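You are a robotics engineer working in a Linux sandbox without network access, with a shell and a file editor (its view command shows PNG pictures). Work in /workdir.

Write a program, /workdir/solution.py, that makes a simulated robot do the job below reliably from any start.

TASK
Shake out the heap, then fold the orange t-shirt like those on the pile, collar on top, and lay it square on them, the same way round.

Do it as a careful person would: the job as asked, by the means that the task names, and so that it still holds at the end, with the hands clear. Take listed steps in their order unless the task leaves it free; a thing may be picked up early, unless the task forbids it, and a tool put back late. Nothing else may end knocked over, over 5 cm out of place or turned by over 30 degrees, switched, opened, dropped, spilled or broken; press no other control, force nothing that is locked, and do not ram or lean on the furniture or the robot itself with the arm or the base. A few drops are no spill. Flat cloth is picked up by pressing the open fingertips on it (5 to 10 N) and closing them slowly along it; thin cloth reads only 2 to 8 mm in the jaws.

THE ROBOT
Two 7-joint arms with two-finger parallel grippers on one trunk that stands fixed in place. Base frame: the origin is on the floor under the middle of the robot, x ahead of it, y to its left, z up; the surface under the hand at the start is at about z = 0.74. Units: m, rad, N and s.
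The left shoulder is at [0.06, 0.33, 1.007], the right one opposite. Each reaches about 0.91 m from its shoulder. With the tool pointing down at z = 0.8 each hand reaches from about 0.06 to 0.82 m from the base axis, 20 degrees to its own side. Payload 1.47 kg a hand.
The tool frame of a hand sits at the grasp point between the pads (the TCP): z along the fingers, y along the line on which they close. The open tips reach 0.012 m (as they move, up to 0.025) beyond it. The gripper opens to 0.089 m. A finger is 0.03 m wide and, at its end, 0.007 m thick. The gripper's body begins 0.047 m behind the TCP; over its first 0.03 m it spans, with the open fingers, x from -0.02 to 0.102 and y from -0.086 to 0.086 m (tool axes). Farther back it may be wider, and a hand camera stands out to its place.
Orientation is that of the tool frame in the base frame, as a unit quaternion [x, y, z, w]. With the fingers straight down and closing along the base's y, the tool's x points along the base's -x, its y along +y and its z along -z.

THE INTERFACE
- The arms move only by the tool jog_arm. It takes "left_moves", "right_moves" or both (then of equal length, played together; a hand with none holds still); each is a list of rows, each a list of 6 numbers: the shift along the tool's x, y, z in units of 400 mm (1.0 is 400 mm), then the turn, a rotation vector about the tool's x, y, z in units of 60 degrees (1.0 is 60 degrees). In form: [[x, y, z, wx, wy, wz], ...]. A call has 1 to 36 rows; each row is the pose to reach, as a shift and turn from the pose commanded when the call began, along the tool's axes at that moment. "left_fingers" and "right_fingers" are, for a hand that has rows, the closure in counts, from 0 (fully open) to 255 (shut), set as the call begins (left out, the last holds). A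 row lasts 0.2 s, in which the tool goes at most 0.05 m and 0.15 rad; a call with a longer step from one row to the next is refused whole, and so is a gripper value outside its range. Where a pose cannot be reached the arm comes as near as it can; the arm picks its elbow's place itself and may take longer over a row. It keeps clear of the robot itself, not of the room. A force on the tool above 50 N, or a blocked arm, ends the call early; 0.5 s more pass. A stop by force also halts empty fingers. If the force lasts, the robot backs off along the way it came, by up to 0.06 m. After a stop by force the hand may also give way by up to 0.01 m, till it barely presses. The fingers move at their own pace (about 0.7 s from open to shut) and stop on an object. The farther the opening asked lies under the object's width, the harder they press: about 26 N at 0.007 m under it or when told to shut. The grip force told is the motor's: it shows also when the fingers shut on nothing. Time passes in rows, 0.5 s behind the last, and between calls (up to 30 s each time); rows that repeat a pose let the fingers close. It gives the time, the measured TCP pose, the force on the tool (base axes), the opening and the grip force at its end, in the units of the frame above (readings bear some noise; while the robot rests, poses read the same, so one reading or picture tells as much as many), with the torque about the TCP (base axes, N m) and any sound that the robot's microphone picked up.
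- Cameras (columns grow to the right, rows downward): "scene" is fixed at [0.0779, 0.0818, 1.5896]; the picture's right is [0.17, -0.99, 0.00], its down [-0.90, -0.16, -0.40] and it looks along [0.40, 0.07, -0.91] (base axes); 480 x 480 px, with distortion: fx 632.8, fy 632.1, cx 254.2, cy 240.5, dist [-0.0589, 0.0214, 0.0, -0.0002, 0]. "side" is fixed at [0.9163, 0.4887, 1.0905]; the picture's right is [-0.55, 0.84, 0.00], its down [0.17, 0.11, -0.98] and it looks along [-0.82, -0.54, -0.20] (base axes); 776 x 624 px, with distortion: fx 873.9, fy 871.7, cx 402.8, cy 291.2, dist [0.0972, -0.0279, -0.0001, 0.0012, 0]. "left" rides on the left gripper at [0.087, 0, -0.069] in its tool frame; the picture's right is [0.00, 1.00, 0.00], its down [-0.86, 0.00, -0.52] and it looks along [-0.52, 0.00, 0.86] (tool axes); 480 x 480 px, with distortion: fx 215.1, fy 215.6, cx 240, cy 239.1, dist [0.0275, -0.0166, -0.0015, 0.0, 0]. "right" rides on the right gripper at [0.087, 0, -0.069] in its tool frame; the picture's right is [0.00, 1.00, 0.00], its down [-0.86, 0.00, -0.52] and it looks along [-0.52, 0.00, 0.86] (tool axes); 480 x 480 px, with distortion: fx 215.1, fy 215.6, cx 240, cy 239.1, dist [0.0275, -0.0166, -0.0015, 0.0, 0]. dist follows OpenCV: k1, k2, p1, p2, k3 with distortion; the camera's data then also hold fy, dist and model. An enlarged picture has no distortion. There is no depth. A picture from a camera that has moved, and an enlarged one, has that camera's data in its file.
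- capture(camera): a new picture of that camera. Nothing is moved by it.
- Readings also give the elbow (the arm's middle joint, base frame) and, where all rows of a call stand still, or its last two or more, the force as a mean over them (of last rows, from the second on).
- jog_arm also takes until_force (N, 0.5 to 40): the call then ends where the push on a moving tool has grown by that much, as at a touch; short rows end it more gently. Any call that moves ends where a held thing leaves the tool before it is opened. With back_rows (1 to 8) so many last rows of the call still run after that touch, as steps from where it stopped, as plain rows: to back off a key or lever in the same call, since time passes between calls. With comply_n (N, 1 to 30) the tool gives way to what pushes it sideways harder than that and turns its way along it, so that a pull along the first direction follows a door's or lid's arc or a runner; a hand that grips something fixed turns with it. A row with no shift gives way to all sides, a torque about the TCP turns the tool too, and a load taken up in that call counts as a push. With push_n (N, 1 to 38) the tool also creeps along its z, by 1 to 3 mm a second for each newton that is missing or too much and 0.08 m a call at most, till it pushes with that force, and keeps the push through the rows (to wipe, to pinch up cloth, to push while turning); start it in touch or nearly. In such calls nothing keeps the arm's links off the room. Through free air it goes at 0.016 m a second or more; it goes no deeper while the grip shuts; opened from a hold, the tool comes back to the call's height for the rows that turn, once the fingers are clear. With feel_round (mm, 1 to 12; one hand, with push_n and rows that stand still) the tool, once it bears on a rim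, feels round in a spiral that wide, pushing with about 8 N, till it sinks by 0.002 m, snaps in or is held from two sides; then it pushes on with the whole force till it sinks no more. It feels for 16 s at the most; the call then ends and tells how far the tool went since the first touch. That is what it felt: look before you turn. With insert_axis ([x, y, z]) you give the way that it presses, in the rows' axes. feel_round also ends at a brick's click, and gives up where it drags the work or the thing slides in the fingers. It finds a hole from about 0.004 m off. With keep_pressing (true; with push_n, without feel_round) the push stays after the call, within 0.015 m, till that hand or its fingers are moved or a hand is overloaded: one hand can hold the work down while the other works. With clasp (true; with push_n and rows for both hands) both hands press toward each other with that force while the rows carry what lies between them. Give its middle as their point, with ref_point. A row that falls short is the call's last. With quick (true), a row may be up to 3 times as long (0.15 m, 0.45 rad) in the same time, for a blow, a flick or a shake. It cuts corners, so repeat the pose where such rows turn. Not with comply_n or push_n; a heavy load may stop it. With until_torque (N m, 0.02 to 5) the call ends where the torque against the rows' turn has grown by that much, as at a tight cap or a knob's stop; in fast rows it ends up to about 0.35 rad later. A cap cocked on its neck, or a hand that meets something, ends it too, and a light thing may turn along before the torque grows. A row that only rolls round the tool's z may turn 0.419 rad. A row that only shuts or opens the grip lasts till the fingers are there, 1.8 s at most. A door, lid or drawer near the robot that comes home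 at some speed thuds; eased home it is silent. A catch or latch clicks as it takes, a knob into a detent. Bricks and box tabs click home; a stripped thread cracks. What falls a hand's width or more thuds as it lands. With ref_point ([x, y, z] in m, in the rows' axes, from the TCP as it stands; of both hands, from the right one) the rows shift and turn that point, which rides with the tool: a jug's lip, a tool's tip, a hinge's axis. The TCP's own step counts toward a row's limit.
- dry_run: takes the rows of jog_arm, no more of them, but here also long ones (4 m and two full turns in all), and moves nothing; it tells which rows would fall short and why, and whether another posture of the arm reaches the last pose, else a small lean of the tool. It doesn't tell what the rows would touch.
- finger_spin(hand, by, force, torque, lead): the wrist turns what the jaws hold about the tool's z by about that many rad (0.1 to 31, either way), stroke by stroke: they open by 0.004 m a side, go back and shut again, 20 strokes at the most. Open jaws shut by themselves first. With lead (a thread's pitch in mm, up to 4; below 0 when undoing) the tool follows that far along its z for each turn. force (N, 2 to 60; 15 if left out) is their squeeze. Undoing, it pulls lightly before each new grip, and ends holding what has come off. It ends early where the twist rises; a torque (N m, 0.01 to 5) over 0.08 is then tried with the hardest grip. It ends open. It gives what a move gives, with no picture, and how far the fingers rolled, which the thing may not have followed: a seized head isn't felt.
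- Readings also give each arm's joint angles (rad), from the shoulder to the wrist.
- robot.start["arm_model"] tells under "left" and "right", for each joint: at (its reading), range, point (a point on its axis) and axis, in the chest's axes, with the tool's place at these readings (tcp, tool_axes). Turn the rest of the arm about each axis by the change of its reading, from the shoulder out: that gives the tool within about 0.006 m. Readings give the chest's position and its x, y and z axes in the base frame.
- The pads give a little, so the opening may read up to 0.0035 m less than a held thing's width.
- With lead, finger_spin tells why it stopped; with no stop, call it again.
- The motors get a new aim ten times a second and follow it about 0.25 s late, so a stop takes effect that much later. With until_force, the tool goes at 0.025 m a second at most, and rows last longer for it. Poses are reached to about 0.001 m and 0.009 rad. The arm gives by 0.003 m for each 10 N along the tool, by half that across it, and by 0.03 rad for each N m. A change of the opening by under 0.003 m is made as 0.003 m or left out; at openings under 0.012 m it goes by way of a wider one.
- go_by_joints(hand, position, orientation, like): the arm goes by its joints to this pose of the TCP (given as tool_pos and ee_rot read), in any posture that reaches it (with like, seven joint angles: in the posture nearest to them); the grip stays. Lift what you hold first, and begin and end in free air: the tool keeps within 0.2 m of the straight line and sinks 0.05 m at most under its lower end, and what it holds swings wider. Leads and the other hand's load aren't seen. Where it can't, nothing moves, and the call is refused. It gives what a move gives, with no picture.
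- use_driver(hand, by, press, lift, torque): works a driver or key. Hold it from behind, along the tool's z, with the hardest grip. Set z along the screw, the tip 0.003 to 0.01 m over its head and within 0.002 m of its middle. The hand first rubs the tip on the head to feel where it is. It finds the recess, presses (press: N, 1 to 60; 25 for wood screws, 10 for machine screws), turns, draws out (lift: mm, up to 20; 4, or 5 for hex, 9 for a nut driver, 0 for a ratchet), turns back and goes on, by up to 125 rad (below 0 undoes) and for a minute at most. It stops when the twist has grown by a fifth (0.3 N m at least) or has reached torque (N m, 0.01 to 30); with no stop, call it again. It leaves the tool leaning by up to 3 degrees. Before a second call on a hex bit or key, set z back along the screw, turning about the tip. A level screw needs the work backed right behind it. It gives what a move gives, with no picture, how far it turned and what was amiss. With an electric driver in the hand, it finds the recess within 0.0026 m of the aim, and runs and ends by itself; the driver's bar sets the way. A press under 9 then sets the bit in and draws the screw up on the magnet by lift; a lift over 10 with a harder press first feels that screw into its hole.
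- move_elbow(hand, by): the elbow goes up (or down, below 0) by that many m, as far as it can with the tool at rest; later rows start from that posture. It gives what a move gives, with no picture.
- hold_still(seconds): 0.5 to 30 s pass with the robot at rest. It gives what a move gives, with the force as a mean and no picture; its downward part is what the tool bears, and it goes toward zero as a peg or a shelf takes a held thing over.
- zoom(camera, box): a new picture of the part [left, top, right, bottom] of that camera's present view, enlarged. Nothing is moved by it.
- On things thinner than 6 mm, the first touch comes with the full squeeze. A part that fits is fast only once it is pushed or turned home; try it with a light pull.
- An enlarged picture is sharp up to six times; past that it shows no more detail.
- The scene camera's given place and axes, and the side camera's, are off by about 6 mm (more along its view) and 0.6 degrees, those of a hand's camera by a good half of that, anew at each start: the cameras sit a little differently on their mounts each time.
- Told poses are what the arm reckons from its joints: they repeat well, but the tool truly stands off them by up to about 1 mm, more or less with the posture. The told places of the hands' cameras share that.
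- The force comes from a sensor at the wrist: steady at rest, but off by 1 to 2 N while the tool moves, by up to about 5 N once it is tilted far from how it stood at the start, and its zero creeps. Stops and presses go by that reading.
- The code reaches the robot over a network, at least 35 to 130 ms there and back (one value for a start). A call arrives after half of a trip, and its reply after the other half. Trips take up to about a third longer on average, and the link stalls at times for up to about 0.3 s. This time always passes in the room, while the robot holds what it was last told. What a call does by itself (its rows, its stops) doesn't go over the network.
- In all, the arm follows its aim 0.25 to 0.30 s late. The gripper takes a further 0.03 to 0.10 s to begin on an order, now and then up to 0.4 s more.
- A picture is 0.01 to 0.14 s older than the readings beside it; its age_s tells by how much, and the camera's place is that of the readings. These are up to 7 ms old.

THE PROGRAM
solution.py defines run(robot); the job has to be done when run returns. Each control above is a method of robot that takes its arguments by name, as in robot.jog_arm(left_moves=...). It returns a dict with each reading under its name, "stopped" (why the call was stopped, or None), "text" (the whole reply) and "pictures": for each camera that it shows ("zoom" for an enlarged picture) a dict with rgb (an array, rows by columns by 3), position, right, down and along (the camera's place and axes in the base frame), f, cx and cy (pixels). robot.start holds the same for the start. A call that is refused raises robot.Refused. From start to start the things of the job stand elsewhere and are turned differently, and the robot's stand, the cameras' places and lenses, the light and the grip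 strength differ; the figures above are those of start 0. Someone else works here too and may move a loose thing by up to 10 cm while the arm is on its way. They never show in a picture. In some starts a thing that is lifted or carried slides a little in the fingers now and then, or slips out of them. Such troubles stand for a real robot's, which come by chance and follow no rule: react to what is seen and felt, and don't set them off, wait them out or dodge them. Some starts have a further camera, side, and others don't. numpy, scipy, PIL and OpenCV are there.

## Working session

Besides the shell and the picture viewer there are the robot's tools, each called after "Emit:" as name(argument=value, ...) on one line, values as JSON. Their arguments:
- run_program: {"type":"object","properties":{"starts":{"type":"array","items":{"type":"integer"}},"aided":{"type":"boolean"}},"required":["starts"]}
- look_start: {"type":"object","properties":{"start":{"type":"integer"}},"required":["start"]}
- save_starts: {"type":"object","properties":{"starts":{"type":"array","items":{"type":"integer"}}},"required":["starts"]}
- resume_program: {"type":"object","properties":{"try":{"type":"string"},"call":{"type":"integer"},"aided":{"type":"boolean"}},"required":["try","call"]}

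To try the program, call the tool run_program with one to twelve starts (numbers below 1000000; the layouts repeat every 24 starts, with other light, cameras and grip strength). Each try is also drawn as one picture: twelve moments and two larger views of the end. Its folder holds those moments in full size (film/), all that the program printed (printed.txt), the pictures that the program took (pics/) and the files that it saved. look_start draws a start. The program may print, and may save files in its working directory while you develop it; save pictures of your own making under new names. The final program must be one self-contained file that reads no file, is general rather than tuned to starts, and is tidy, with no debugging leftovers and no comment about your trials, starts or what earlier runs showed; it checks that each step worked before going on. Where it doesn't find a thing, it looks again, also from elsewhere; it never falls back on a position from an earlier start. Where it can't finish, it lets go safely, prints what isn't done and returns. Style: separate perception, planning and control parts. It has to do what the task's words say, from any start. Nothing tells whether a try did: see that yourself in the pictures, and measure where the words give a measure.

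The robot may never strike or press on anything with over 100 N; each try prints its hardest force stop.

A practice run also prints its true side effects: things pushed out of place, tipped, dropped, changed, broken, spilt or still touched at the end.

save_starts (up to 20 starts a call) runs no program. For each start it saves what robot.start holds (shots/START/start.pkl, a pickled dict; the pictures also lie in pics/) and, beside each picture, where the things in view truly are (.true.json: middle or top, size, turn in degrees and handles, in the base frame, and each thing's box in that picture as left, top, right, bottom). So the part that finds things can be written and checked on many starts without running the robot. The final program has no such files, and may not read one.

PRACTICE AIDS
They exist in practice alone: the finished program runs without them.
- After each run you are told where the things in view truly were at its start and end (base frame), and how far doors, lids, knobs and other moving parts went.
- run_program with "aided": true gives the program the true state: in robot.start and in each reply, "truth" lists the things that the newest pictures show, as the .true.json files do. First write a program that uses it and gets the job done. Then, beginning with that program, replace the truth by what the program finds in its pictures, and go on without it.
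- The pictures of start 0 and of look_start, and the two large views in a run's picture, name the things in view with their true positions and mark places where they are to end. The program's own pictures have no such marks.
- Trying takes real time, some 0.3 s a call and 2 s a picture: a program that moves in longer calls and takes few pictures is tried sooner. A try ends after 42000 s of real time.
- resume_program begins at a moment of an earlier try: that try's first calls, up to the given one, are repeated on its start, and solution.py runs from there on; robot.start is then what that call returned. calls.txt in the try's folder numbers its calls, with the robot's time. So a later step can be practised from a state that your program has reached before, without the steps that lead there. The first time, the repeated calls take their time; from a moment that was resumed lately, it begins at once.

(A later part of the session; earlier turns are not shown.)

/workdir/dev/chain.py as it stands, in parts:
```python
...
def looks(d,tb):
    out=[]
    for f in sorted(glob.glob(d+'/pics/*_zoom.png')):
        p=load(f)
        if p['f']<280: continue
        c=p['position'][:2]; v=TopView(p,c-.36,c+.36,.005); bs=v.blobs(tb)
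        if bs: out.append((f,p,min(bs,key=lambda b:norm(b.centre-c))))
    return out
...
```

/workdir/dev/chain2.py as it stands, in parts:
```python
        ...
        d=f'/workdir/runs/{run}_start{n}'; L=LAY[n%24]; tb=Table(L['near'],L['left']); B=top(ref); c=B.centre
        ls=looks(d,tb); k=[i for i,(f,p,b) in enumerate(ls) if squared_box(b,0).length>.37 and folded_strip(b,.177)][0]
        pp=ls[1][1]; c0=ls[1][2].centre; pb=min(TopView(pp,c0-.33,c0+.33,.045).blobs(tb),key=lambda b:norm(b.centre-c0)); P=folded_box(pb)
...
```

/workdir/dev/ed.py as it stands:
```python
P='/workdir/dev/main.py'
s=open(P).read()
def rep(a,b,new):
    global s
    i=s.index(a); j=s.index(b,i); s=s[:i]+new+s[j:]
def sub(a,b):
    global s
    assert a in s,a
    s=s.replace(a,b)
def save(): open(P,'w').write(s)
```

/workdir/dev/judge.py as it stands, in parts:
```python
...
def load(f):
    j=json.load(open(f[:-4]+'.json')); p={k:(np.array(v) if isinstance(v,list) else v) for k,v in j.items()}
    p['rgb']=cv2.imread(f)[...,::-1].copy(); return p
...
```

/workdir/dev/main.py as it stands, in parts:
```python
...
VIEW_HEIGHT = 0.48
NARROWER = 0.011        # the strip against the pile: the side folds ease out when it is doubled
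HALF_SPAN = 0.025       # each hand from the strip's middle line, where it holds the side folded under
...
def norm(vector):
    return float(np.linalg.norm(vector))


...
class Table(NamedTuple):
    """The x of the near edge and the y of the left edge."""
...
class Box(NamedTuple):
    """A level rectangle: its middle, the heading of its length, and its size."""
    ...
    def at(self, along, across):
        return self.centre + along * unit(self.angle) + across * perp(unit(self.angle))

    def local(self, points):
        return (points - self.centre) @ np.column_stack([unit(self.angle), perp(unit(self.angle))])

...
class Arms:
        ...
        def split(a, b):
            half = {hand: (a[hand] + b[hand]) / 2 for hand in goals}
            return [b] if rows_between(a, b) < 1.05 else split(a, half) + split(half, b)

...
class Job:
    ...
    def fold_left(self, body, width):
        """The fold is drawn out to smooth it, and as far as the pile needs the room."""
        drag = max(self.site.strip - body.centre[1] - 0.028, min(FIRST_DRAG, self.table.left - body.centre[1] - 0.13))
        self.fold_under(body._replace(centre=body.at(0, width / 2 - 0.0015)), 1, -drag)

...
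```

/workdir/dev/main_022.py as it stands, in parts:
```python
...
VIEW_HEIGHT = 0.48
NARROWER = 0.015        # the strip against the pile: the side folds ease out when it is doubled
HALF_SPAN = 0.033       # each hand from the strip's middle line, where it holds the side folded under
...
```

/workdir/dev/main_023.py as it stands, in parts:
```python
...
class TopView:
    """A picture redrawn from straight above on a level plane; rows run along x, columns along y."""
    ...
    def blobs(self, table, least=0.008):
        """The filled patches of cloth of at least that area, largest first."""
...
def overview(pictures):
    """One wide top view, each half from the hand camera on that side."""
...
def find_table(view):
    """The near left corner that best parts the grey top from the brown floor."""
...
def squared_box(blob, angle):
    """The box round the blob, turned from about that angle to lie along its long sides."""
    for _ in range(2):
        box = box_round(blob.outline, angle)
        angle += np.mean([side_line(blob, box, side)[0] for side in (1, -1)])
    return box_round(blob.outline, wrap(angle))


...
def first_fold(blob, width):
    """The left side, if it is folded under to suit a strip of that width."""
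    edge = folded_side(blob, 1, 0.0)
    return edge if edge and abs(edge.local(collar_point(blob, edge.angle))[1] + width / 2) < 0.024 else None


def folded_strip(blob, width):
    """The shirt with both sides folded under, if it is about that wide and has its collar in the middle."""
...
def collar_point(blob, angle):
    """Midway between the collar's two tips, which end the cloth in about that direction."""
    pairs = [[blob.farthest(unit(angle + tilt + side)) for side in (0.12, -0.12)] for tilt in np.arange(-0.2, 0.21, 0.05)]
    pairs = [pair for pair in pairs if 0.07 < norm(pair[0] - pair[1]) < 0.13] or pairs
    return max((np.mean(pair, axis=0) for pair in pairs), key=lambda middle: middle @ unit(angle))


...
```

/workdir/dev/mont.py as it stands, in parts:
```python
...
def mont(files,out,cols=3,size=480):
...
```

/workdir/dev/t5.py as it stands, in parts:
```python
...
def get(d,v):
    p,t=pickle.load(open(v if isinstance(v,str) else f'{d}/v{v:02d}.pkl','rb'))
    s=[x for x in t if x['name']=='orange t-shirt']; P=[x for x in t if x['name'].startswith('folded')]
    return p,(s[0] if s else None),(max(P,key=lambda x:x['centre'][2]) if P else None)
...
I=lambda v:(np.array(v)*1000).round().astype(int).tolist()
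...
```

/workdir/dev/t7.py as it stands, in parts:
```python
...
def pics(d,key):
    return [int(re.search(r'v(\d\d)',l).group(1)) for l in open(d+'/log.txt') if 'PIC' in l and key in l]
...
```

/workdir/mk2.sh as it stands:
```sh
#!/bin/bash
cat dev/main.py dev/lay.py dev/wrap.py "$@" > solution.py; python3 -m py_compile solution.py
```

```bash
cd /workdir && cat > /tmp/a.py <<'EOF'
import sys
sys.path.insert(0,'/workdir/dev')
from chain import *
import main_023 as O
ims=[]
for d,n in (('runs/024_start48001',1),('runs/023_start261',21)):
    fs=sorted(glob.glob(d+'/pics/*_zoom.png'))
    tb=find_table(overview({'left':load(fs[0]),'right':load(fs[1])})); print(tb,LAY[n]['near'],LAY[n]['left'])
    ls=looks(d,tb)
    k=[i for i,(f,p,b) in enumerate(ls) if squared_box(b,0).length>.37 and folded_strip(b,.167)][0]
    for j in (k-4,k-2,k):
        f,p,b=ls[j]; v=TopView(p,b.centre-.27,b.centre+.27,.005); b=v.blobs(tb)[0]
        im=v.rgb[...,::-1].clip(0,255).astype('u1').copy()
        for q in ((b.outline-v.low)/v.cell).round().astype(int): im[q[0],q[1]]=(0,160,0)
        q=((collar_point(b,0.05)-v.low)/v.cell).round().astype(int); cv2.circle(im,(int(q[1]),int(q[0])),4,(255,0,0),-1)
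        ims.append(im[::-1,::-1].copy()); H=first_fold(b,.14); print(f[-12:],H and H.width)
mont(ims,'/workdir/view/m.png',3,540)
EOF
python3 /tmp/a.py
```

```text
Table(near=np.float64(0.4560000000000003), left=np.float64(0.07100000000000106)) 0.45 0.06
017_zoom.png None
060_zoom.png None
107_zoom.png 0.08870725989946054
Table(near=np.float64(0.3540000000000002), left=np.float64(0.017000000000000792)) 0.35 0.01
016_zoom.png None
059_zoom.png None
104_zoom.png 0.07459775731949386
```

View /workdir/view/m.png

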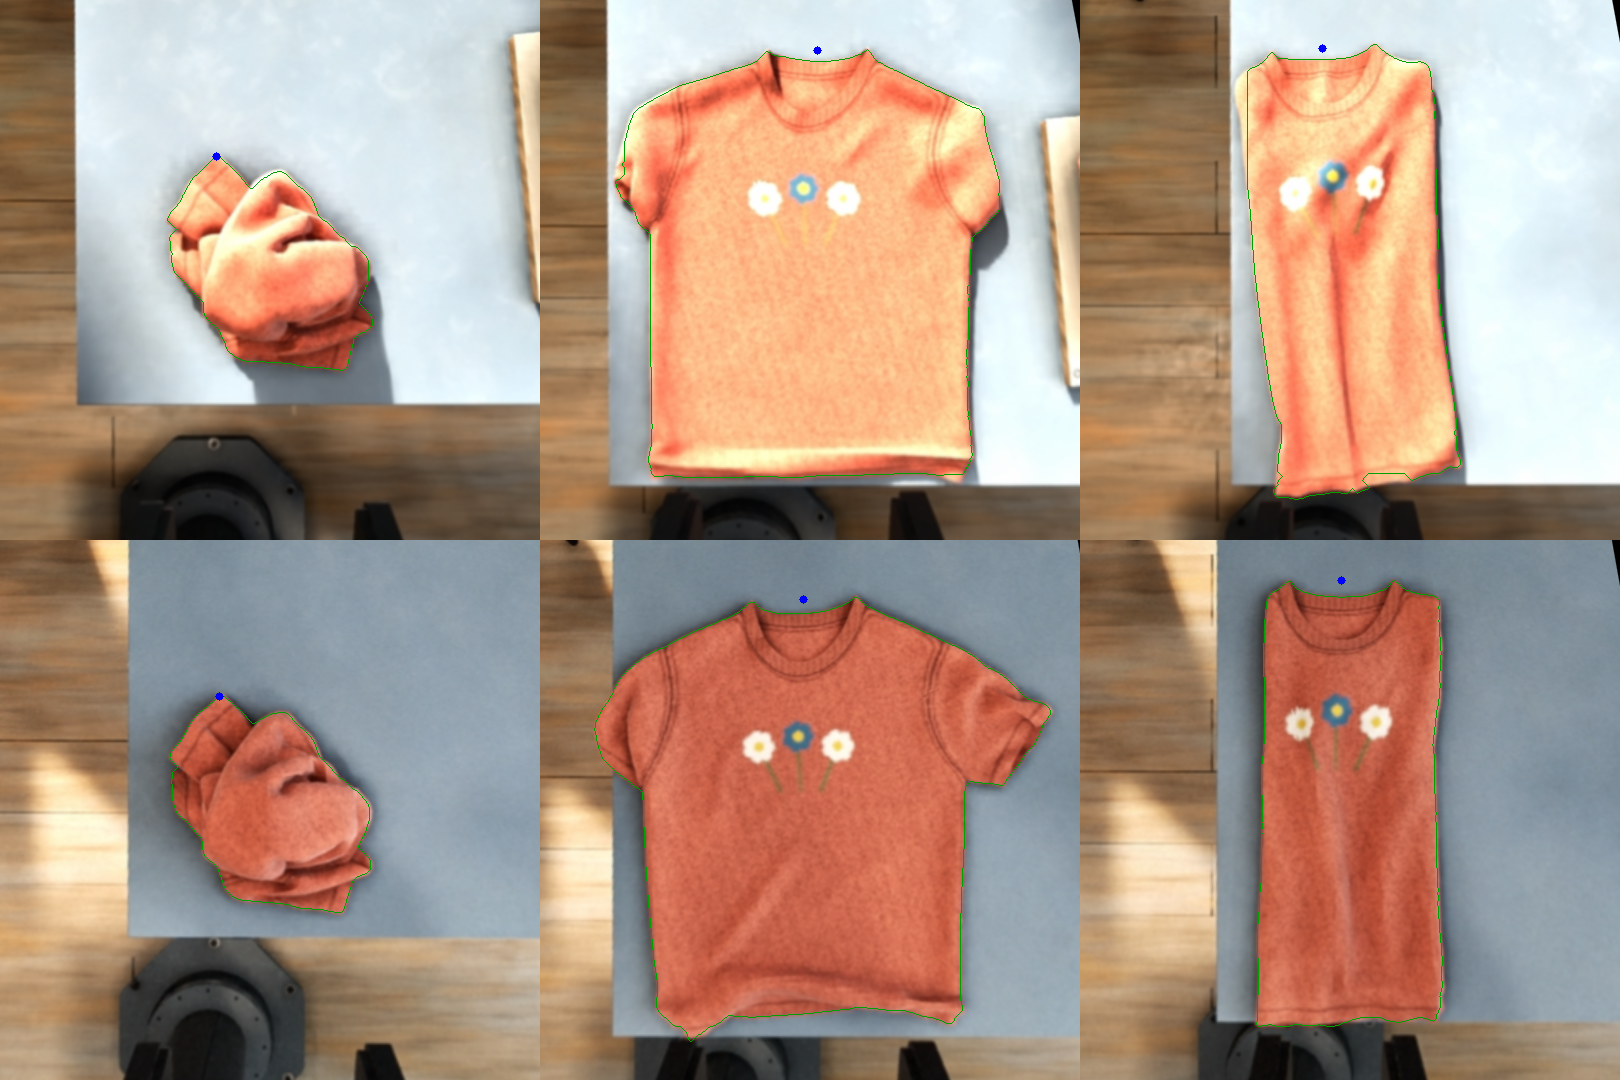

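```bash
cd /workdir && ./mk2.sh && timeout 500 python3 dev/fake2.py 0 1 6 11 19 22 2>&1 | cut -c1-250 | tail; cp dev/main.py solution.py; cp dev/main.py dev/main_025.py
```

```text
0 280 ok ['UNDONE []']
1 195 ok ['UNDONE []']
6 206 ok ['UNDONE []']
11 194 ok ['UNDONE []']
19 200 ok ['UNDONE []']
22 193 ok ['UNDONE []']
```

Emit:
run_program(starts=[72001,72003,72006,72007,72010,72011,72012,72014,72019,72020,72021,72022], aided=false)

```text
start 72001: the program ran to its end; ended at 249 s after 105 calls; force stops 0; side effects: none; picture: runs/025_start72001/film.png
truly, at the start (base frame, m): orange t-shirt middle [0.583, -0.126, 0.772], its own corners (two of the hem, then the upper outer ends) [[0.59, -0.205, 0.741], [0.579, -0.133, 0.741], [0.68, -0.074, 0.741], [0.507, -0.184, 0.741]], the middle of its top edge [0.603, -0.042, 0.745], 20% lying open
truly, at the end (base frame, m): orange t-shirt middle [0.685, -0.48, 0.808], its own corners (two of the hem, then the upper outer ends) [[0.784, -0.397, 0.804], [0.791, -0.495, 0.799], [0.717, -0.465, 0.81], [0.731, -0.519, 0.811]], the middle of its top edge [0.793, -0.475, 0.796], 26% lying open; folded orange t-shirt middle [0.692, -0.478, 0.783], turned -82.0 degrees; folded orange t-shirt middle [0.69, -0.481, 0.762], turned -84.0 degrees; pile board middle [0.687, -0.481, 0.746], turned -83.0 degrees
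The shirt lies folded on the pile.

start 72003: the program ran to its end; ended at 251 s after 111 calls; force stops 0; side effects: none; picture: runs/025_start72003/film.png
truly, at the start (base frame, m): orange t-shirt middle [0.5, -0.076, 0.772], its own corners (two of the hem, then the upper outer ends) [[0.508, -0.154, 0.741], [0.496, -0.082, 0.741], [0.596, -0.022, 0.741], [0.425, -0.134, 0.741]], the middle of its top edge [0.518, 0.009, 0.745], 20% lying open; folded orange t-shirt middle [0.505, -0.523, 0.783], turned -102.0 degrees; folded orange t-shirt middle [0.501, -0.525, 0.762], turned -104.0 degrees; pile board middle [0.499, -0.524, 0.746], turned -103.0 degrees
truly, at the end (base frame, m): orange t-shirt middle [0.495, -0.513, 0.807], its own corners (two of the hem, then the upper outer ends) [[0.616, -0.515, 0.798], [0.579, -0.577, 0.801], [0.565, -0.501, 0.81], [0.495, -0.544, 0.811]], the middle of its top edge [0.602, -0.513, 0.805], 27% lying open; folded orange t-shirt middle [0.505, -0.514, 0.783], turned -102.0 degrees; folded orange t-shirt middle [0.502, -0.516, 0.762], turned -103.0 degrees; pile board middle [0.5, -0.515, 0.746], turned -102.0 degrees
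The shirt lies folded on the pile.

start 72006: the program ran to its end; ended at 245 s after 109 calls; force stops 0; side effects: none; picture: runs/025_start72006/film.png
truly, at the start (base frame, m): orange t-shirt middle [0.545, -0.043, 0.772], its own corners (two of the hem, then the upper outer ends) [[0.521, -0.118, 0.741], [0.54, -0.048, 0.741], [0.655, -0.033, 0.741], [0.454, -0.066, 0.741]], the middle of its top edge [0.597, 0.027, 0.745], 20% lying open; folded orange t-shirt middle [0.578, -0.485, 0.783], turned -92.0 degrees; folded orange t-shirt middle [0.575, -0.488, 0.762], turned -94.0 degrees; pile board middle [0.572, -0.488, 0.746], turned -93.0 degrees
truly, at the end (base frame, m): orange t-shirt middle [0.566, -0.476, 0.809], its own corners (two of the hem, then the upper outer ends) [[0.679, -0.423, 0.801], [0.647, -0.505, 0.819], [0.617, -0.446, 0.81], [0.591, -0.478, 0.804]], the middle of its top edge [0.675, -0.482, 0.798], 27% lying open; folded orange t-shirt middle [0.577, -0.477, 0.783], turned -91.0 degrees; folded orange t-shirt middle [0.574, -0.48, 0.762], turned -92.0 degrees; pile board middle [0.571, -0.479, 0.746], turned -92.0 degrees
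The shirt lies folded on the pile.

start 72007: the program ran to its end; ended at 239 s after 109 calls; force stops 0; side effects: none; picture: runs/025_start72007/film.png
truly, at the start (base frame, m): orange t-shirt middle [0.434, -0.052, 0.772], its own corners (two of the hem, then the upper outer ends) [[0.406, -0.126, 0.741], [0.428, -0.056, 0.741], [0.544, -0.047, 0.741], [0.341, -0.07, 0.741]], the middle of its top edge [0.488, 0.016, 0.745], 20% lying open; folded orange t-shirt middle [0.435, -0.423, 0.783], turned -100.0 degrees; folded orange t-shirt middle [0.432, -0.425, 0.762], turned -101.0 degrees; pile board middle [0.429, -0.424, 0.746], turned -100.0 degrees
truly, at the end (base frame, m): orange t-shirt middle [0.423, -0.416, 0.811], its own corners (two of the hem, then the upper outer ends) [[0.528, -0.404, 0.795], [0.515, -0.462, 0.8], [0.442, -0.398, 0.816], [0.439, -0.419, 0.812]], the middle of its top edge [0.524, -0.444, 0.796], 25% lying open; folded orange t-shirt middle [0.44, -0.416, 0.783], turned -97.0 degrees; folded orange t-shirt middle [0.437, -0.419, 0.762], turned -98.0 degrees; pile board middle [0.434, -0.418, 0.746], turned -98.0 degrees
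The shirt lies folded on the pile.

start 72010: the program ran to its end; ended at 238 s after 109 calls; force stops 0; side effects: none; picture: runs/025_start72010/film.png
truly, at the start (base frame, m): orange t-shirt middle [0.605, -0.087, 0.772], its own corners (two of the hem, then the upper outer ends) [[0.622, -0.165, 0.741], [0.603, -0.095, 0.741], [0.696, -0.024, 0.741], [0.537, -0.153, 0.741]], the middle of its top edge [0.615, -0.001, 0.745], 21% lying open
truly, at the end (base frame, m): orange t-shirt middle [0.552, -0.482, 0.809], its own corners (two of the hem, then the upper outer ends) [[0.622, -0.394, 0.795], [0.642, -0.503, 0.818], [0.586, -0.451, 0.817], [0.583, -0.502, 0.803]], the middle of its top edge [0.66, -0.451, 0.795], 27% lying open; folded orange t-shirt middle [0.562, -0.476, 0.783], turned -72.0 degrees; folded orange t-shirt middle [0.56, -0.48, 0.762], turned -73.0 degrees; pile board middle [0.557, -0.48, 0.746], turned -72.0 degrees
The shirt lies folded on the pile.

start 72011: the program ran to its end; ended at 259 s after 107 calls; force stops 0; side effects: none; picture: runs/025_start72011/film.png
truly, at the start (base frame, m): orange t-shirt middle [0.598, 0.012, 0.772], its own corners (two of the hem, then the upper outer ends) [[0.6, -0.067, 0.741], [0.594, 0.005, 0.741], [0.698, 0.059, 0.741], [0.519, -0.04, 0.741]], the middle of its top edge [0.623, 0.095, 0.745], 20% lying open; folded orange t-shirt middle [0.651, -0.478, 0.783], turned -107.0 degrees
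truly, at the end (base frame, m): orange t-shirt middle [0.636, -0.467, 0.81], its own corners (two of the hem, then the upper outer ends) [[0.709, -0.456, 0.821], [0.715, -0.545, 0.808], [0.69, -0.468, 0.818], [0.658, -0.494, 0.808]], the middle of its top edge [0.741, -0.499, 0.795], 28% lying open; folded orange t-shirt middle [0.649, -0.471, 0.783], turned -106.0 degrees; folded orange t-shirt middle [0.646, -0.473, 0.762], turned -107.0 degrees; pile board middle [0.643, -0.471, 0.746], turned -106.0 degrees
The shirt lies folded on the pile.

start 72012: the program ran to its end; ended at 240 s after 108 calls; force stops 0; side effects: none; picture: runs/025_start72012/film.png
truly, at the start (base frame, m): orange t-shirt middle [0.547, -0.048, 0.772], its own corners (two of the hem, then the upper outer ends) [[0.539, -0.127, 0.741], [0.543, -0.054, 0.741], [0.652, -0.015, 0.741], [0.463, -0.09, 0.741]], the middle of its top edge [0.583, 0.031, 0.745], 20% lying open; folded orange t-shirt middle [0.524, -0.505, 0.783], turned -117.0 degrees
truly, at the end (base frame, m): orange t-shirt middle [0.512, -0.489, 0.809], its own corners (two of the hem, then the upper outer ends) [[0.611, -0.492, 0.811], [0.589, -0.572, 0.801], [0.562, -0.48, 0.818], [0.563, -0.497, 0.808]], the middle of its top edge [0.606, -0.543, 0.8], 25% lying open; folded orange t-shirt middle [0.524, -0.492, 0.783], turned -116.0 degrees; pile board middle [0.518, -0.492, 0.746], turned -116.0 degrees
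The shirt lies folded on the pile.

start 72014: the program ran to its end; ended at 233 s after 107 calls; force stops 0; side effects: none; picture: runs/025_start72014/film.png
truly, at the start (base frame, m): orange t-shirt middle [0.463, -0.087, 0.772], its own corners (two of the hem, then the upper outer ends) [[0.448, -0.165, 0.741], [0.458, -0.093, 0.741], [0.57, -0.062, 0.741], [0.375, -0.122, 0.741]], the middle of its top edge [0.504, -0.011, 0.745], 21% lying open
truly, at the end (base frame, m): orange t-shirt middle [0.502, -0.452, 0.81], its own corners (two of the hem, then the upper outer ends) [[0.603, -0.427, 0.812], [0.575, -0.497, 0.811], [0.544, -0.428, 0.807], [0.524, -0.517, 0.812]], the middle of its top edge [0.603, -0.488, 0.795], 24% lying open; folded orange t-shirt middle [0.512, -0.457, 0.783], turned -105.0 degrees; folded orange t-shirt middle [0.508, -0.459, 0.762], turned -107.0 degrees; pile board middle [0.506, -0.457, 0.746], turned -106.0 degrees
The shirt lies folded on the pile.

start 72019: the program ran to its end; ended at 285 s after 124 calls; force stops 0; side effects: none; picture: runs/025_start72019/film.png
truly, at the start (base frame, m): orange t-shirt middle [0.601, 0.385, 0.772], its own corners (two of the hem, then the upper outer ends) [[0.622, 0.308, 0.741], [0.599, 0.378, 0.741], [0.688, 0.453, 0.741], [0.537, 0.316, 0.741]], the middle of its top edge [0.607, 0.472, 0.745], 20% lying open; folded orange t-shirt middle [0.622, -0.086, 0.783], turned -74.0 degrees; folded orange t-shirt middle [0.62, -0.09, 0.762], turned -75.0 degrees; pile board middle [0.617, -0.09, 0.746], turned -75.0 degrees
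truly, at the end (base frame, m): orange t-shirt middle [0.612, -0.103, 0.809], its own corners (two of the hem, then the upper outer ends) [[0.688, -0.022, 0.801], [0.723, -0.106, 0.807], [0.654, -0.062, 0.817], [0.66, -0.099, 0.809]], the middle of its top edge [0.721, -0.087, 0.805], 26% lying open; folded orange t-shirt middle [0.616, -0.095, 0.783], turned -73.0 degrees; folded orange t-shirt middle [0.614, -0.099, 0.762], turned -74.0 degrees; pile board middle [0.611, -0.099, 0.746], turned -74.0 degrees
The shirt lies folded on the pile.

start 72020: the program ran to its end; ended at 236 s after 112 calls; force stops 0; side effects: none; picture: runs/025_start72020/film.png
truly, at the start (base frame, m): orange t-shirt middle [0.396, -0.129, 0.772], its own corners (two of the hem, then the upper outer ends) [[0.385, -0.208, 0.741], [0.392, -0.135, 0.741], [0.503, -0.1, 0.741], [0.31, -0.168, 0.741]], the middle of its top edge [0.435, -0.052, 0.745], 20% lying open; folded orange t-shirt middle [0.435, -0.588, 0.783], turned -74.0 degrees; folded orange t-shirt middle [0.433, -0.592, 0.762], turned -75.0 degrees; pile board middle [0.43, -0.592, 0.746], turned -74.0 degrees
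truly, at the end (base frame, m): orange t-shirt middle [0.429, -0.58, 0.807], its own corners (two of the hem, then the upper outer ends) [[0.514, -0.497, 0.803], [0.545, -0.59, 0.798], [0.429, -0.524, 0.816], [0.466, -0.575, 0.808]], the middle of its top edge [0.532, -0.547, 0.796], 26% lying open; folded orange t-shirt middle [0.438, -0.579, 0.783], turned -71.0 degrees; folded orange t-shirt middle [0.436, -0.583, 0.762], turned -73.0 degrees; pile board middle [0.433, -0.583, 0.746], turned -72.0 degrees
The shirt lies folded on the pile.

start 72021: the program ran to its end; ended at 265 s after 108 calls; force stops 0; side effects: none; picture: runs/025_start72021/film.png
truly, at the start (base frame, m): orange t-shirt middle [0.475, -0.125, 0.772], its own corners (two of the hem, then the upper outer ends) [[0.479, -0.204, 0.741], [0.471, -0.132, 0.741], [0.573, -0.075, 0.741], [0.398, -0.18, 0.741]], the middle of its top edge [0.497, -0.041, 0.745], 20% lying open; folded orange t-shirt middle [0.601, -0.629, 0.783], turned -88.0 degrees; folded orange t-shirt middle [0.599, -0.632, 0.762], turned -90.0 degrees; pile board middle [0.596, -0.632, 0.746], turned -89.0 degrees
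truly, at the end (base frame, m): orange t-shirt middle [0.588, -0.623, 0.809], its own corners (two of the hem, then the upper outer ends) [[0.686, -0.575, 0.802], [0.682, -0.701, 0.809], [0.626, -0.599, 0.816], [0.641, -0.629, 0.799]], the middle of its top edge [0.698, -0.613, 0.798], 26% lying open; folded orange t-shirt middle [0.597, -0.623, 0.783], turned -87.0 degrees; folded orange t-shirt middle [0.595, -0.626, 0.762], turned -88.0 degrees; pile board middle [0.592, -0.625, 0.746], turned -88.0 degrees
The shirt lies folded on the pile.

start 72022: the program ran to its end; ended at 255 s after 108 calls; force stops 0; side effects: none; picture: runs/025_start72022/film.png
truly, at the start (base frame, m): orange t-shirt middle [0.623, -0.131, 0.772], its own corners (two of the hem, then the upper outer ends) [[0.62, -0.21, 0.741], [0.619, -0.138, 0.741], [0.726, -0.092, 0.741], [0.541, -0.178, 0.741]], the middle of its top edge [0.654, -0.05, 0.745], 20% lying open; folded orange t-shirt middle [0.63, -0.511, 0.783], turned -98.0 degrees; folded orange t-shirt middle [0.627, -0.514, 0.762], turned -100.0 degrees; pile board middle [0.624, -0.513, 0.746], turned -99.0 degrees
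truly, at the end (base frame, m): orange t-shirt middle [0.614, -0.502, 0.809], its own corners (two of the hem, then the upper outer ends) [[0.724, -0.456, 0.795], [0.686, -0.54, 0.82], [0.662, -0.502, 0.816], [0.624, -0.507, 0.806]], the middle of its top edge [0.722, -0.515, 0.796], 26% lying open; folded orange t-shirt middle [0.625, -0.501, 0.783], turned -97.0 degrees; folded orange t-shirt middle [0.622, -0.504, 0.762], turned -98.0 degrees; pile board middle [0.619, -0.503, 0.746], turned -97.0 degrees
The shirt lies folded on the pile.
```

```bash
cd /workdir && cat > dev/truth025.py <<'EOF'
T={72001:(('top',.692,-.478,-82),(.793,-.475)),72003:(('top',.505,-.514,-102),(.602,-.513)),72006:(('top',.577,-.477,-91),(.675,-.482)),
72007:(('top',.44,-.416,-97),(.524,-.444)),72010:(('top',.562,-.476,-72),(.66,-.451)),72011:(('top',.649,-.471,-106),(.741,-.499)),
72012:(('top',.524,-.492,-116),(.606,-.543)),72014:(('top',.512,-.457,-105),(.603,-.488)),72019:(('top',.616,-.095,-73),(.721,-.087)),
72020:(('top',.438,-.579,-71),(.532,-.547)),72021:(('top',.597,-.623,-87),(.698,-.613)),72022:(('top',.625,-.501,-97),(.722,-.515))}
EOF
sed -i 's/folded_strip(b,.177)/folded_strip(b,.17)/g' dev/chain.py dev/chain2.py; python3 dev/chain2.py 025; python3 dev/judge.py 025
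```

```text
      n   pileW    drag    col0   left1 restHem restMid  stripW      sL      sR   spine      fL      fR       W   pfill    fill
  72001     178      51       0      89     247     247     158      82      81     158     112      82     199      91      81
  72003     180      43      -1      88     251     250     169      79      97     167      76     118     197      91      88
  72006     179      52       0      86     253     251     178      92      85     173      94      89     187      92      91
  72007     178      40      -1      95     243     248     163      92      77     163     104      74     180      91      89
  72010     181      44       0      92     250     251     181      88      86     178     101      97     199      92      88
  72011     180      71       0      92     242     244     179      92      85     173     101      98     202      91      86
  72012     178      43       0      86     248     246     164      91      78     163      96      84     181      91      89
  72014     179      51       0      91     245     247     163      81      80     162      93      82     178      92      89
  72019     182      30       0      92     257     254     179      95      89     174     121      85     207      92      86
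  72020     177      25       0      90     243     244     168      89      76     167      90      87     180      91      89
  72021     176      54       0      89     244     242     164      81      79     159      88      97     188      92      88
  72022     180      49      -2      83     244     242     173      81      91     165      98      94     194      91      86
72012.2   179.0    46.1    -0.3    89.4   247.2   247.2   169.9    86.9    83.7   166.8    97.8    90.6   191.0    91.4    87.5
    6.9     1.6    11.3     0.6     3.2     4.5     3.6     7.5     5.5     6.1     6.1    11.1    10.9     9.5     0.5     2.4
  left1    0.10   -0.12    0.36    1.00   -0.10    0.32    0.02    0.38   -0.31    0.19    0.35   -0.29    0.06    0.16   -0.01
 stripW    0.73    0.08    0.03    0.02    0.44    0.39    1.00    0.47    0.52    0.95    0.17    0.35    0.55    0.35    0.20
     fL    0.39   -0.10    0.19    0.35    0.27    0.34    0.17    0.53   -0.13    0.19    1.00   -0.61    0.44    0.12   -0.53
     fR    0.25    0.23   -0.22   -0.29    0.15   -0.02    0.35   -0.44    0.73    0.28   -0.61    1.00    0.43   -0.05    0.03
      W    0.69    0.19   -0.01    0.06    0.46    0.35    0.55    0.07    0.67    0.48    0.44    0.43    1.00    0.07   -0.62
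72001 size [228, 199] ends [-112, 116] sides [101, -98] L [75, 79, 82, 98] R [-83, -88, -96, -96] neck [100, -11] turn 0.1 fill 0.82
72003 size [225, 197] ends [-115, 109] sides [99, -98] L [85, 94, 98, 96] R [-82, -88, -91, -96] neck [95, 21] turn 0.4 fill 0.89
72006 size [228, 187] ends [-115, 113] sides [91, -96] L [85, 89, 89, 88] R [-88, -89, -94, -94] neck [98, -3] turn -1.5 fill 0.91
72007 size [223, 180] ends [-116, 108] sides [90, -90] L [82, 84, 89, 90] R [-81, -83, -87, -88] neck [87, -18] turn -0.4 fill 0.9
72010 size [234, 199] ends [-115, 120] sides [99, -101] L [90, 92, 97, 98] R [-88, -90, -100, -96] neck [101, -7] turn -1.3 fill 0.89
72011 size [233, 202] ends [-123, 110] sides [98, -104] L [83, 90, 97, 96] R [-90, -98, -102, -99] neck [96, -2] turn 0.1 fill 0.87
72012 size [228, 181] ends [-117, 111] sides [92, -89] L [87, 88, 92, 91] R [-76, -84, -87, -88] neck [96, -10] turn -0.9 fill 0.89
72014 size [225, 178] ends [-118, 107] sides [88, -90] L [80, 84, 86, 87] R [-82, -84, -88, -88] neck [96, -6] turn 0.1 fill 0.9
72019 size [226, 207] ends [-108, 119] sides [90, -117] L [82, 84, 89, 85] R [-92, -103, -112, -117] neck [103, -23] turn -3.4 fill 0.86
72020 size [230, 180] ends [-109, 121] sides [97, -83] L [85, 88, 95, 96] R [-82, -80, -80, -81] neck [99, 0] turn 2.4 fill 0.89
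72021 size [231, 188] ends [-114, 117] sides [92, -96] L [80, 86, 91, 91] R [-79, -92, -94, -94] neck [101, 5] turn 0.8 fill 0.89
72022 size [228, 194] ends [-113, 115] sides [99, -96] L [87, 89, 91, 98] R [-78, -85, -92, -94] neck [98, -2] turn -1.7 fill 0.86
```

View /workdir/view/m.png

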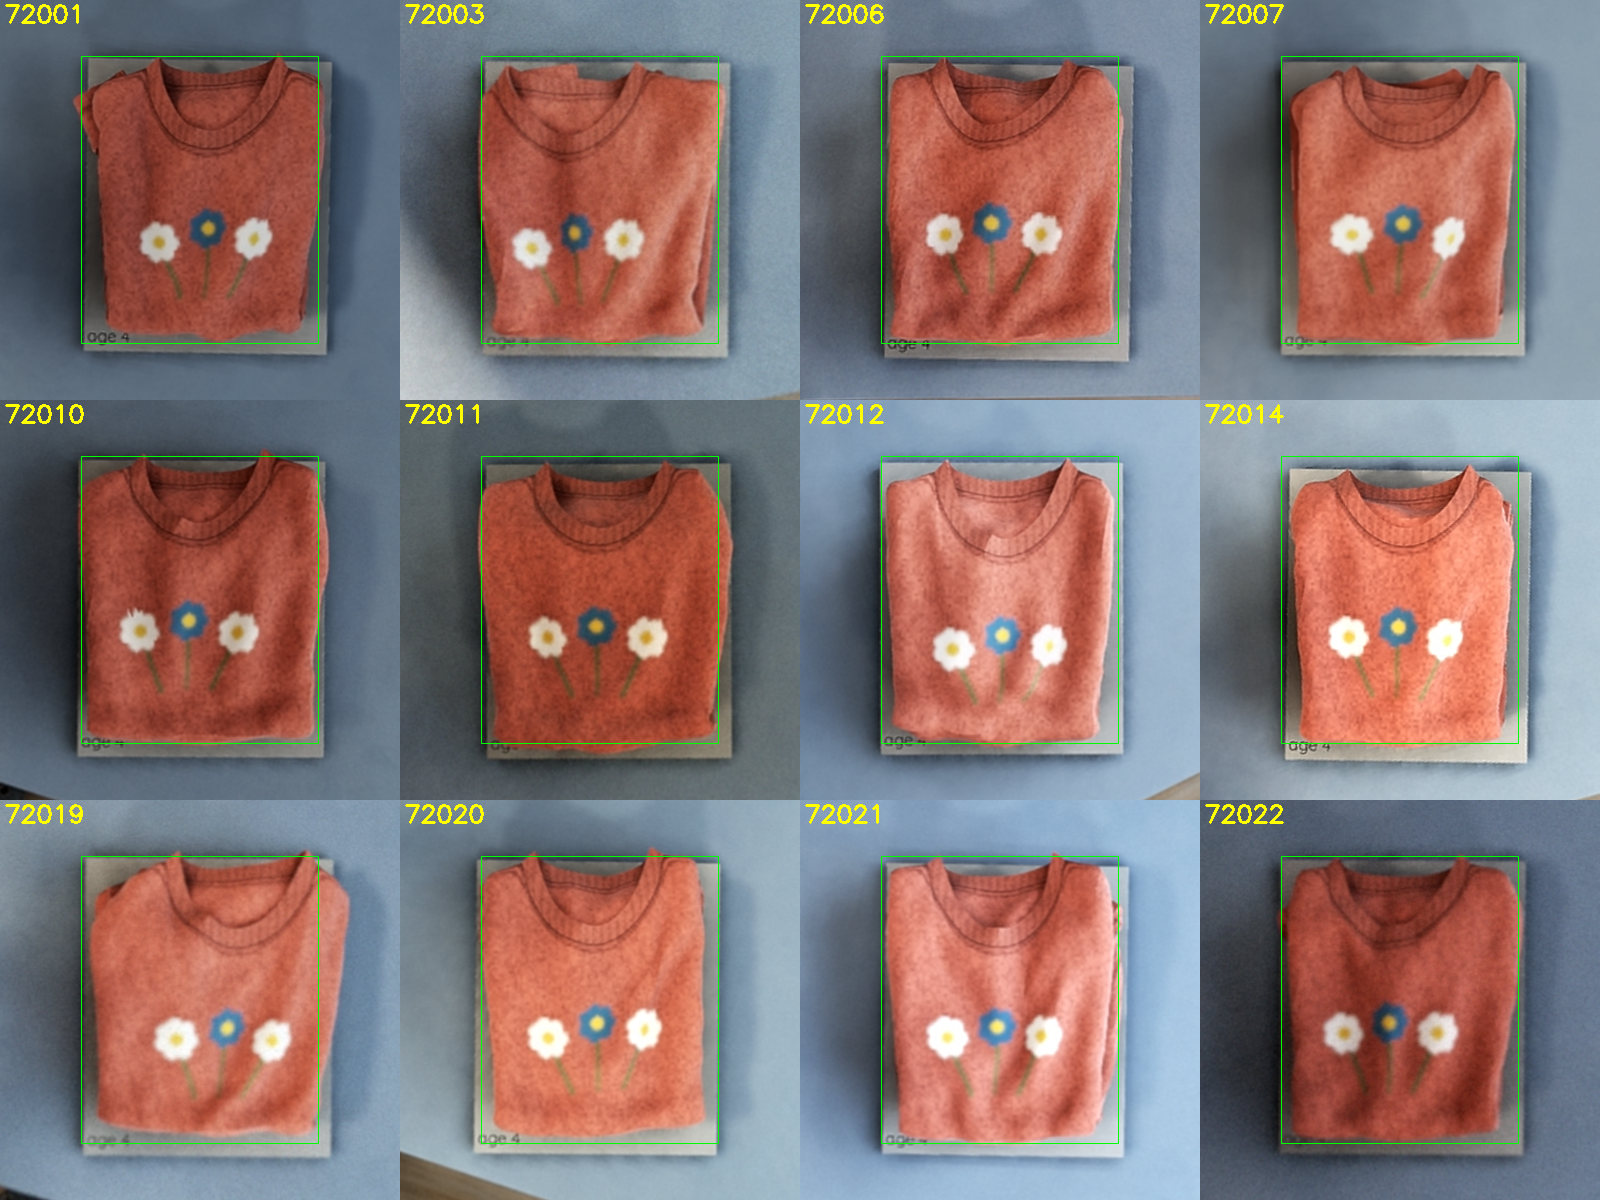

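```bash
cd /workdir; python3 dev/chain2.py 023,024,025 >/dev/null; python3 - <<'EOF'
import pickle,numpy as np,re,glob,sys
names,A=pickle.load(open('/tmp/ch.pkl','rb')); D=dict(zip(names,A.T))
s=np.r_[D['sL'],D['sR']]; f=np.r_[D['fL'],D['fR']]
for lo,hi in ((60,77),(77,81),(81,85),(85,89),(89,93),(93,120)):
    m=(s>=lo)&(s<hi); print('half',lo,hi,m.sum(),f[m].mean().round(1),f[m].std().round(1),f[m].max())
for lo,hi in ((150,162),(162,166),(166,172),(172,190)):
    m=(D['stripW']>=lo)&(D['stripW']<hi); print('strip',lo,hi,m.sum(),D['W'][m].mean().round(1),D['W'][m].std().round(1),'spine',D['spine'][m].mean().round(1),'off',abs(D['fL']-D['fR'])[m].mean().round(1)/2,'fill',D['fill'][m].mean().round(1))
sys.path.insert(0,'dev')
from t7 import *
for d in sorted(glob.glob('runs/022_start*')):
    n=int(d.split('start')[1])%24; L=LAY[n]; T=Table(L['near'],L['left'])
    p,s,P=get(d,pics(d,' lay_on_pile/cloth_on_pile')[0]); c=np.array(P['centre'][:2]); B=Box(c,math.radians(P['yaw']+90))
    b=min(TopView(p,c-.33,c+.33,.068).blobs(T),key=lambda b:norm(b.centre-c))
    print(d[-3:],I(np.ptp(B.local(b.outline),axis=0)),I(s['size']),I(P['size']))
print(s); print(P)
EOF
```

```text
half 60 77 7 88.3 4.7 97.0
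half 77 81 14 86.1 6.8 98.0
half 81 85 16 92.4 6.6 112.0
half 85 89 14 97.2 6.5 108.0
half 89 93 13 95.7 5.5 104.0
half 93 120 8 110.9 8.1 121.0
strip 150 162 6 188.7 7.8 spine 161.0 off 5.9 fill 86.0
strip 162 166 12 186.2 4.7 spine 161.9 off 5.95 fill 87.8
strip 166 172 7 189.7 6.9 spine 163.3 off 8.55 fill 87.0
strip 172 190 11 199.4 8.1 spine 172.5 off 6.4 fill 87.2Traceback (most recent call last):
  File "<stdin>", line 14, in <module>
KeyError: 'size'
```

```bash
cd /workdir && python3 - <<'EOF'
import pickle,numpy as np,re,glob,sys
sys.path.insert(0,'dev')
from t7 import *
for d in sorted(glob.glob('runs/022_start*')):
    n=int(d.split('start')[1])%24; L=LAY[n]; T=Table(L['near'],L['left'])
    p,s,P=get(d,pics(d,' lay_on_pile/cloth_on_pile')[0]); c=np.array(P['centre'][:2]); B=Box(c,math.radians(P['yaw']+90))
    b=min(TopView(p,c-.33,c+.33,.068).blobs(T),key=lambda b:norm(b.centre-c))
    print(d[-3:],I(np.ptp(B.local(b.outline),axis=0)),I(np.ptp(B.local(np.array(s['corners'])[:,:2]),axis=0)),I(P['size']))
print(s); print(P)
EOF
```

```text
163 [231, 187] [204, 173] [189, 229, 21]
t49 [225, 200] [209, 173] [189, 229, 21]
t50 [230, 189] [211, 172] [189, 229, 21]
t53 [228, 195] [201, 174] [189, 229, 21]
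t54 [229, 191] [212, 179] [189, 229, 21]
t57 [225, 186] [212, 176] [189, 229, 21]
t59 [230, 186] [209, 174] [189, 229, 21]
t60 [231, 187] [210, 159] [189, 229, 21]
t63 [226, 196] [197, 174] [189, 229, 21]
t64 [234, 188] [208, 176] [189, 229, 21]
t68 [235, 187] [207, 178] [189, 229, 21]
t70 [230, 197] [194, 192] [189, 229, 21]
{'name': 'orange t-shirt', 'centre': [0.554, -0.289, 0.809], 'corners': [[0.655, -0.374, 0.821], [0.644, -0.182, 0.808], [0.461, -0.206, 0.813], [0.461, -0.372, 0.81]], 'top_z': 0.832, 'own_corners': [[0.649, -0.224, 0.798], [0.648, -0.333, 0.803], [0.598, -0.273, 0.814], [0.587, -0.335, 0.811]], 'lies_open': 0.27, 'neck': [0.665, -0.286, 0.795]}
{'name': 'folded orange t-shirt', 'centre': [0.562, -0.287, 0.783], 'size': [0.189, 0.229, 0.021], 'yaw': -88.0, 'tilt': 0, 'foot_top_z': [0.773, 0.793]}
```

```bash
cd /workdir/dev && python3 - <<'EOF'
from ed import *
sub('''NARROWER = 0.011 ''','''NARROWER = 0.015 ''')
sub('''body.at(0, width / 2 - 0.0015)''','''body.at(0, width / 2 - 0.003)''')
save()
EOF
cd /workdir && ./mk2.sh && timeout 500 python3 dev/fake2.py 0 1 19 2>&1 | cut -c1-250 | tail; cp dev/main.py solution.py; cp dev/main.py dev/main_026.py
```

```text
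0 279 ok ['UNDONE []']
1 194 ok ['UNDONE []']
19 200 ok ['UNDONE []']
```

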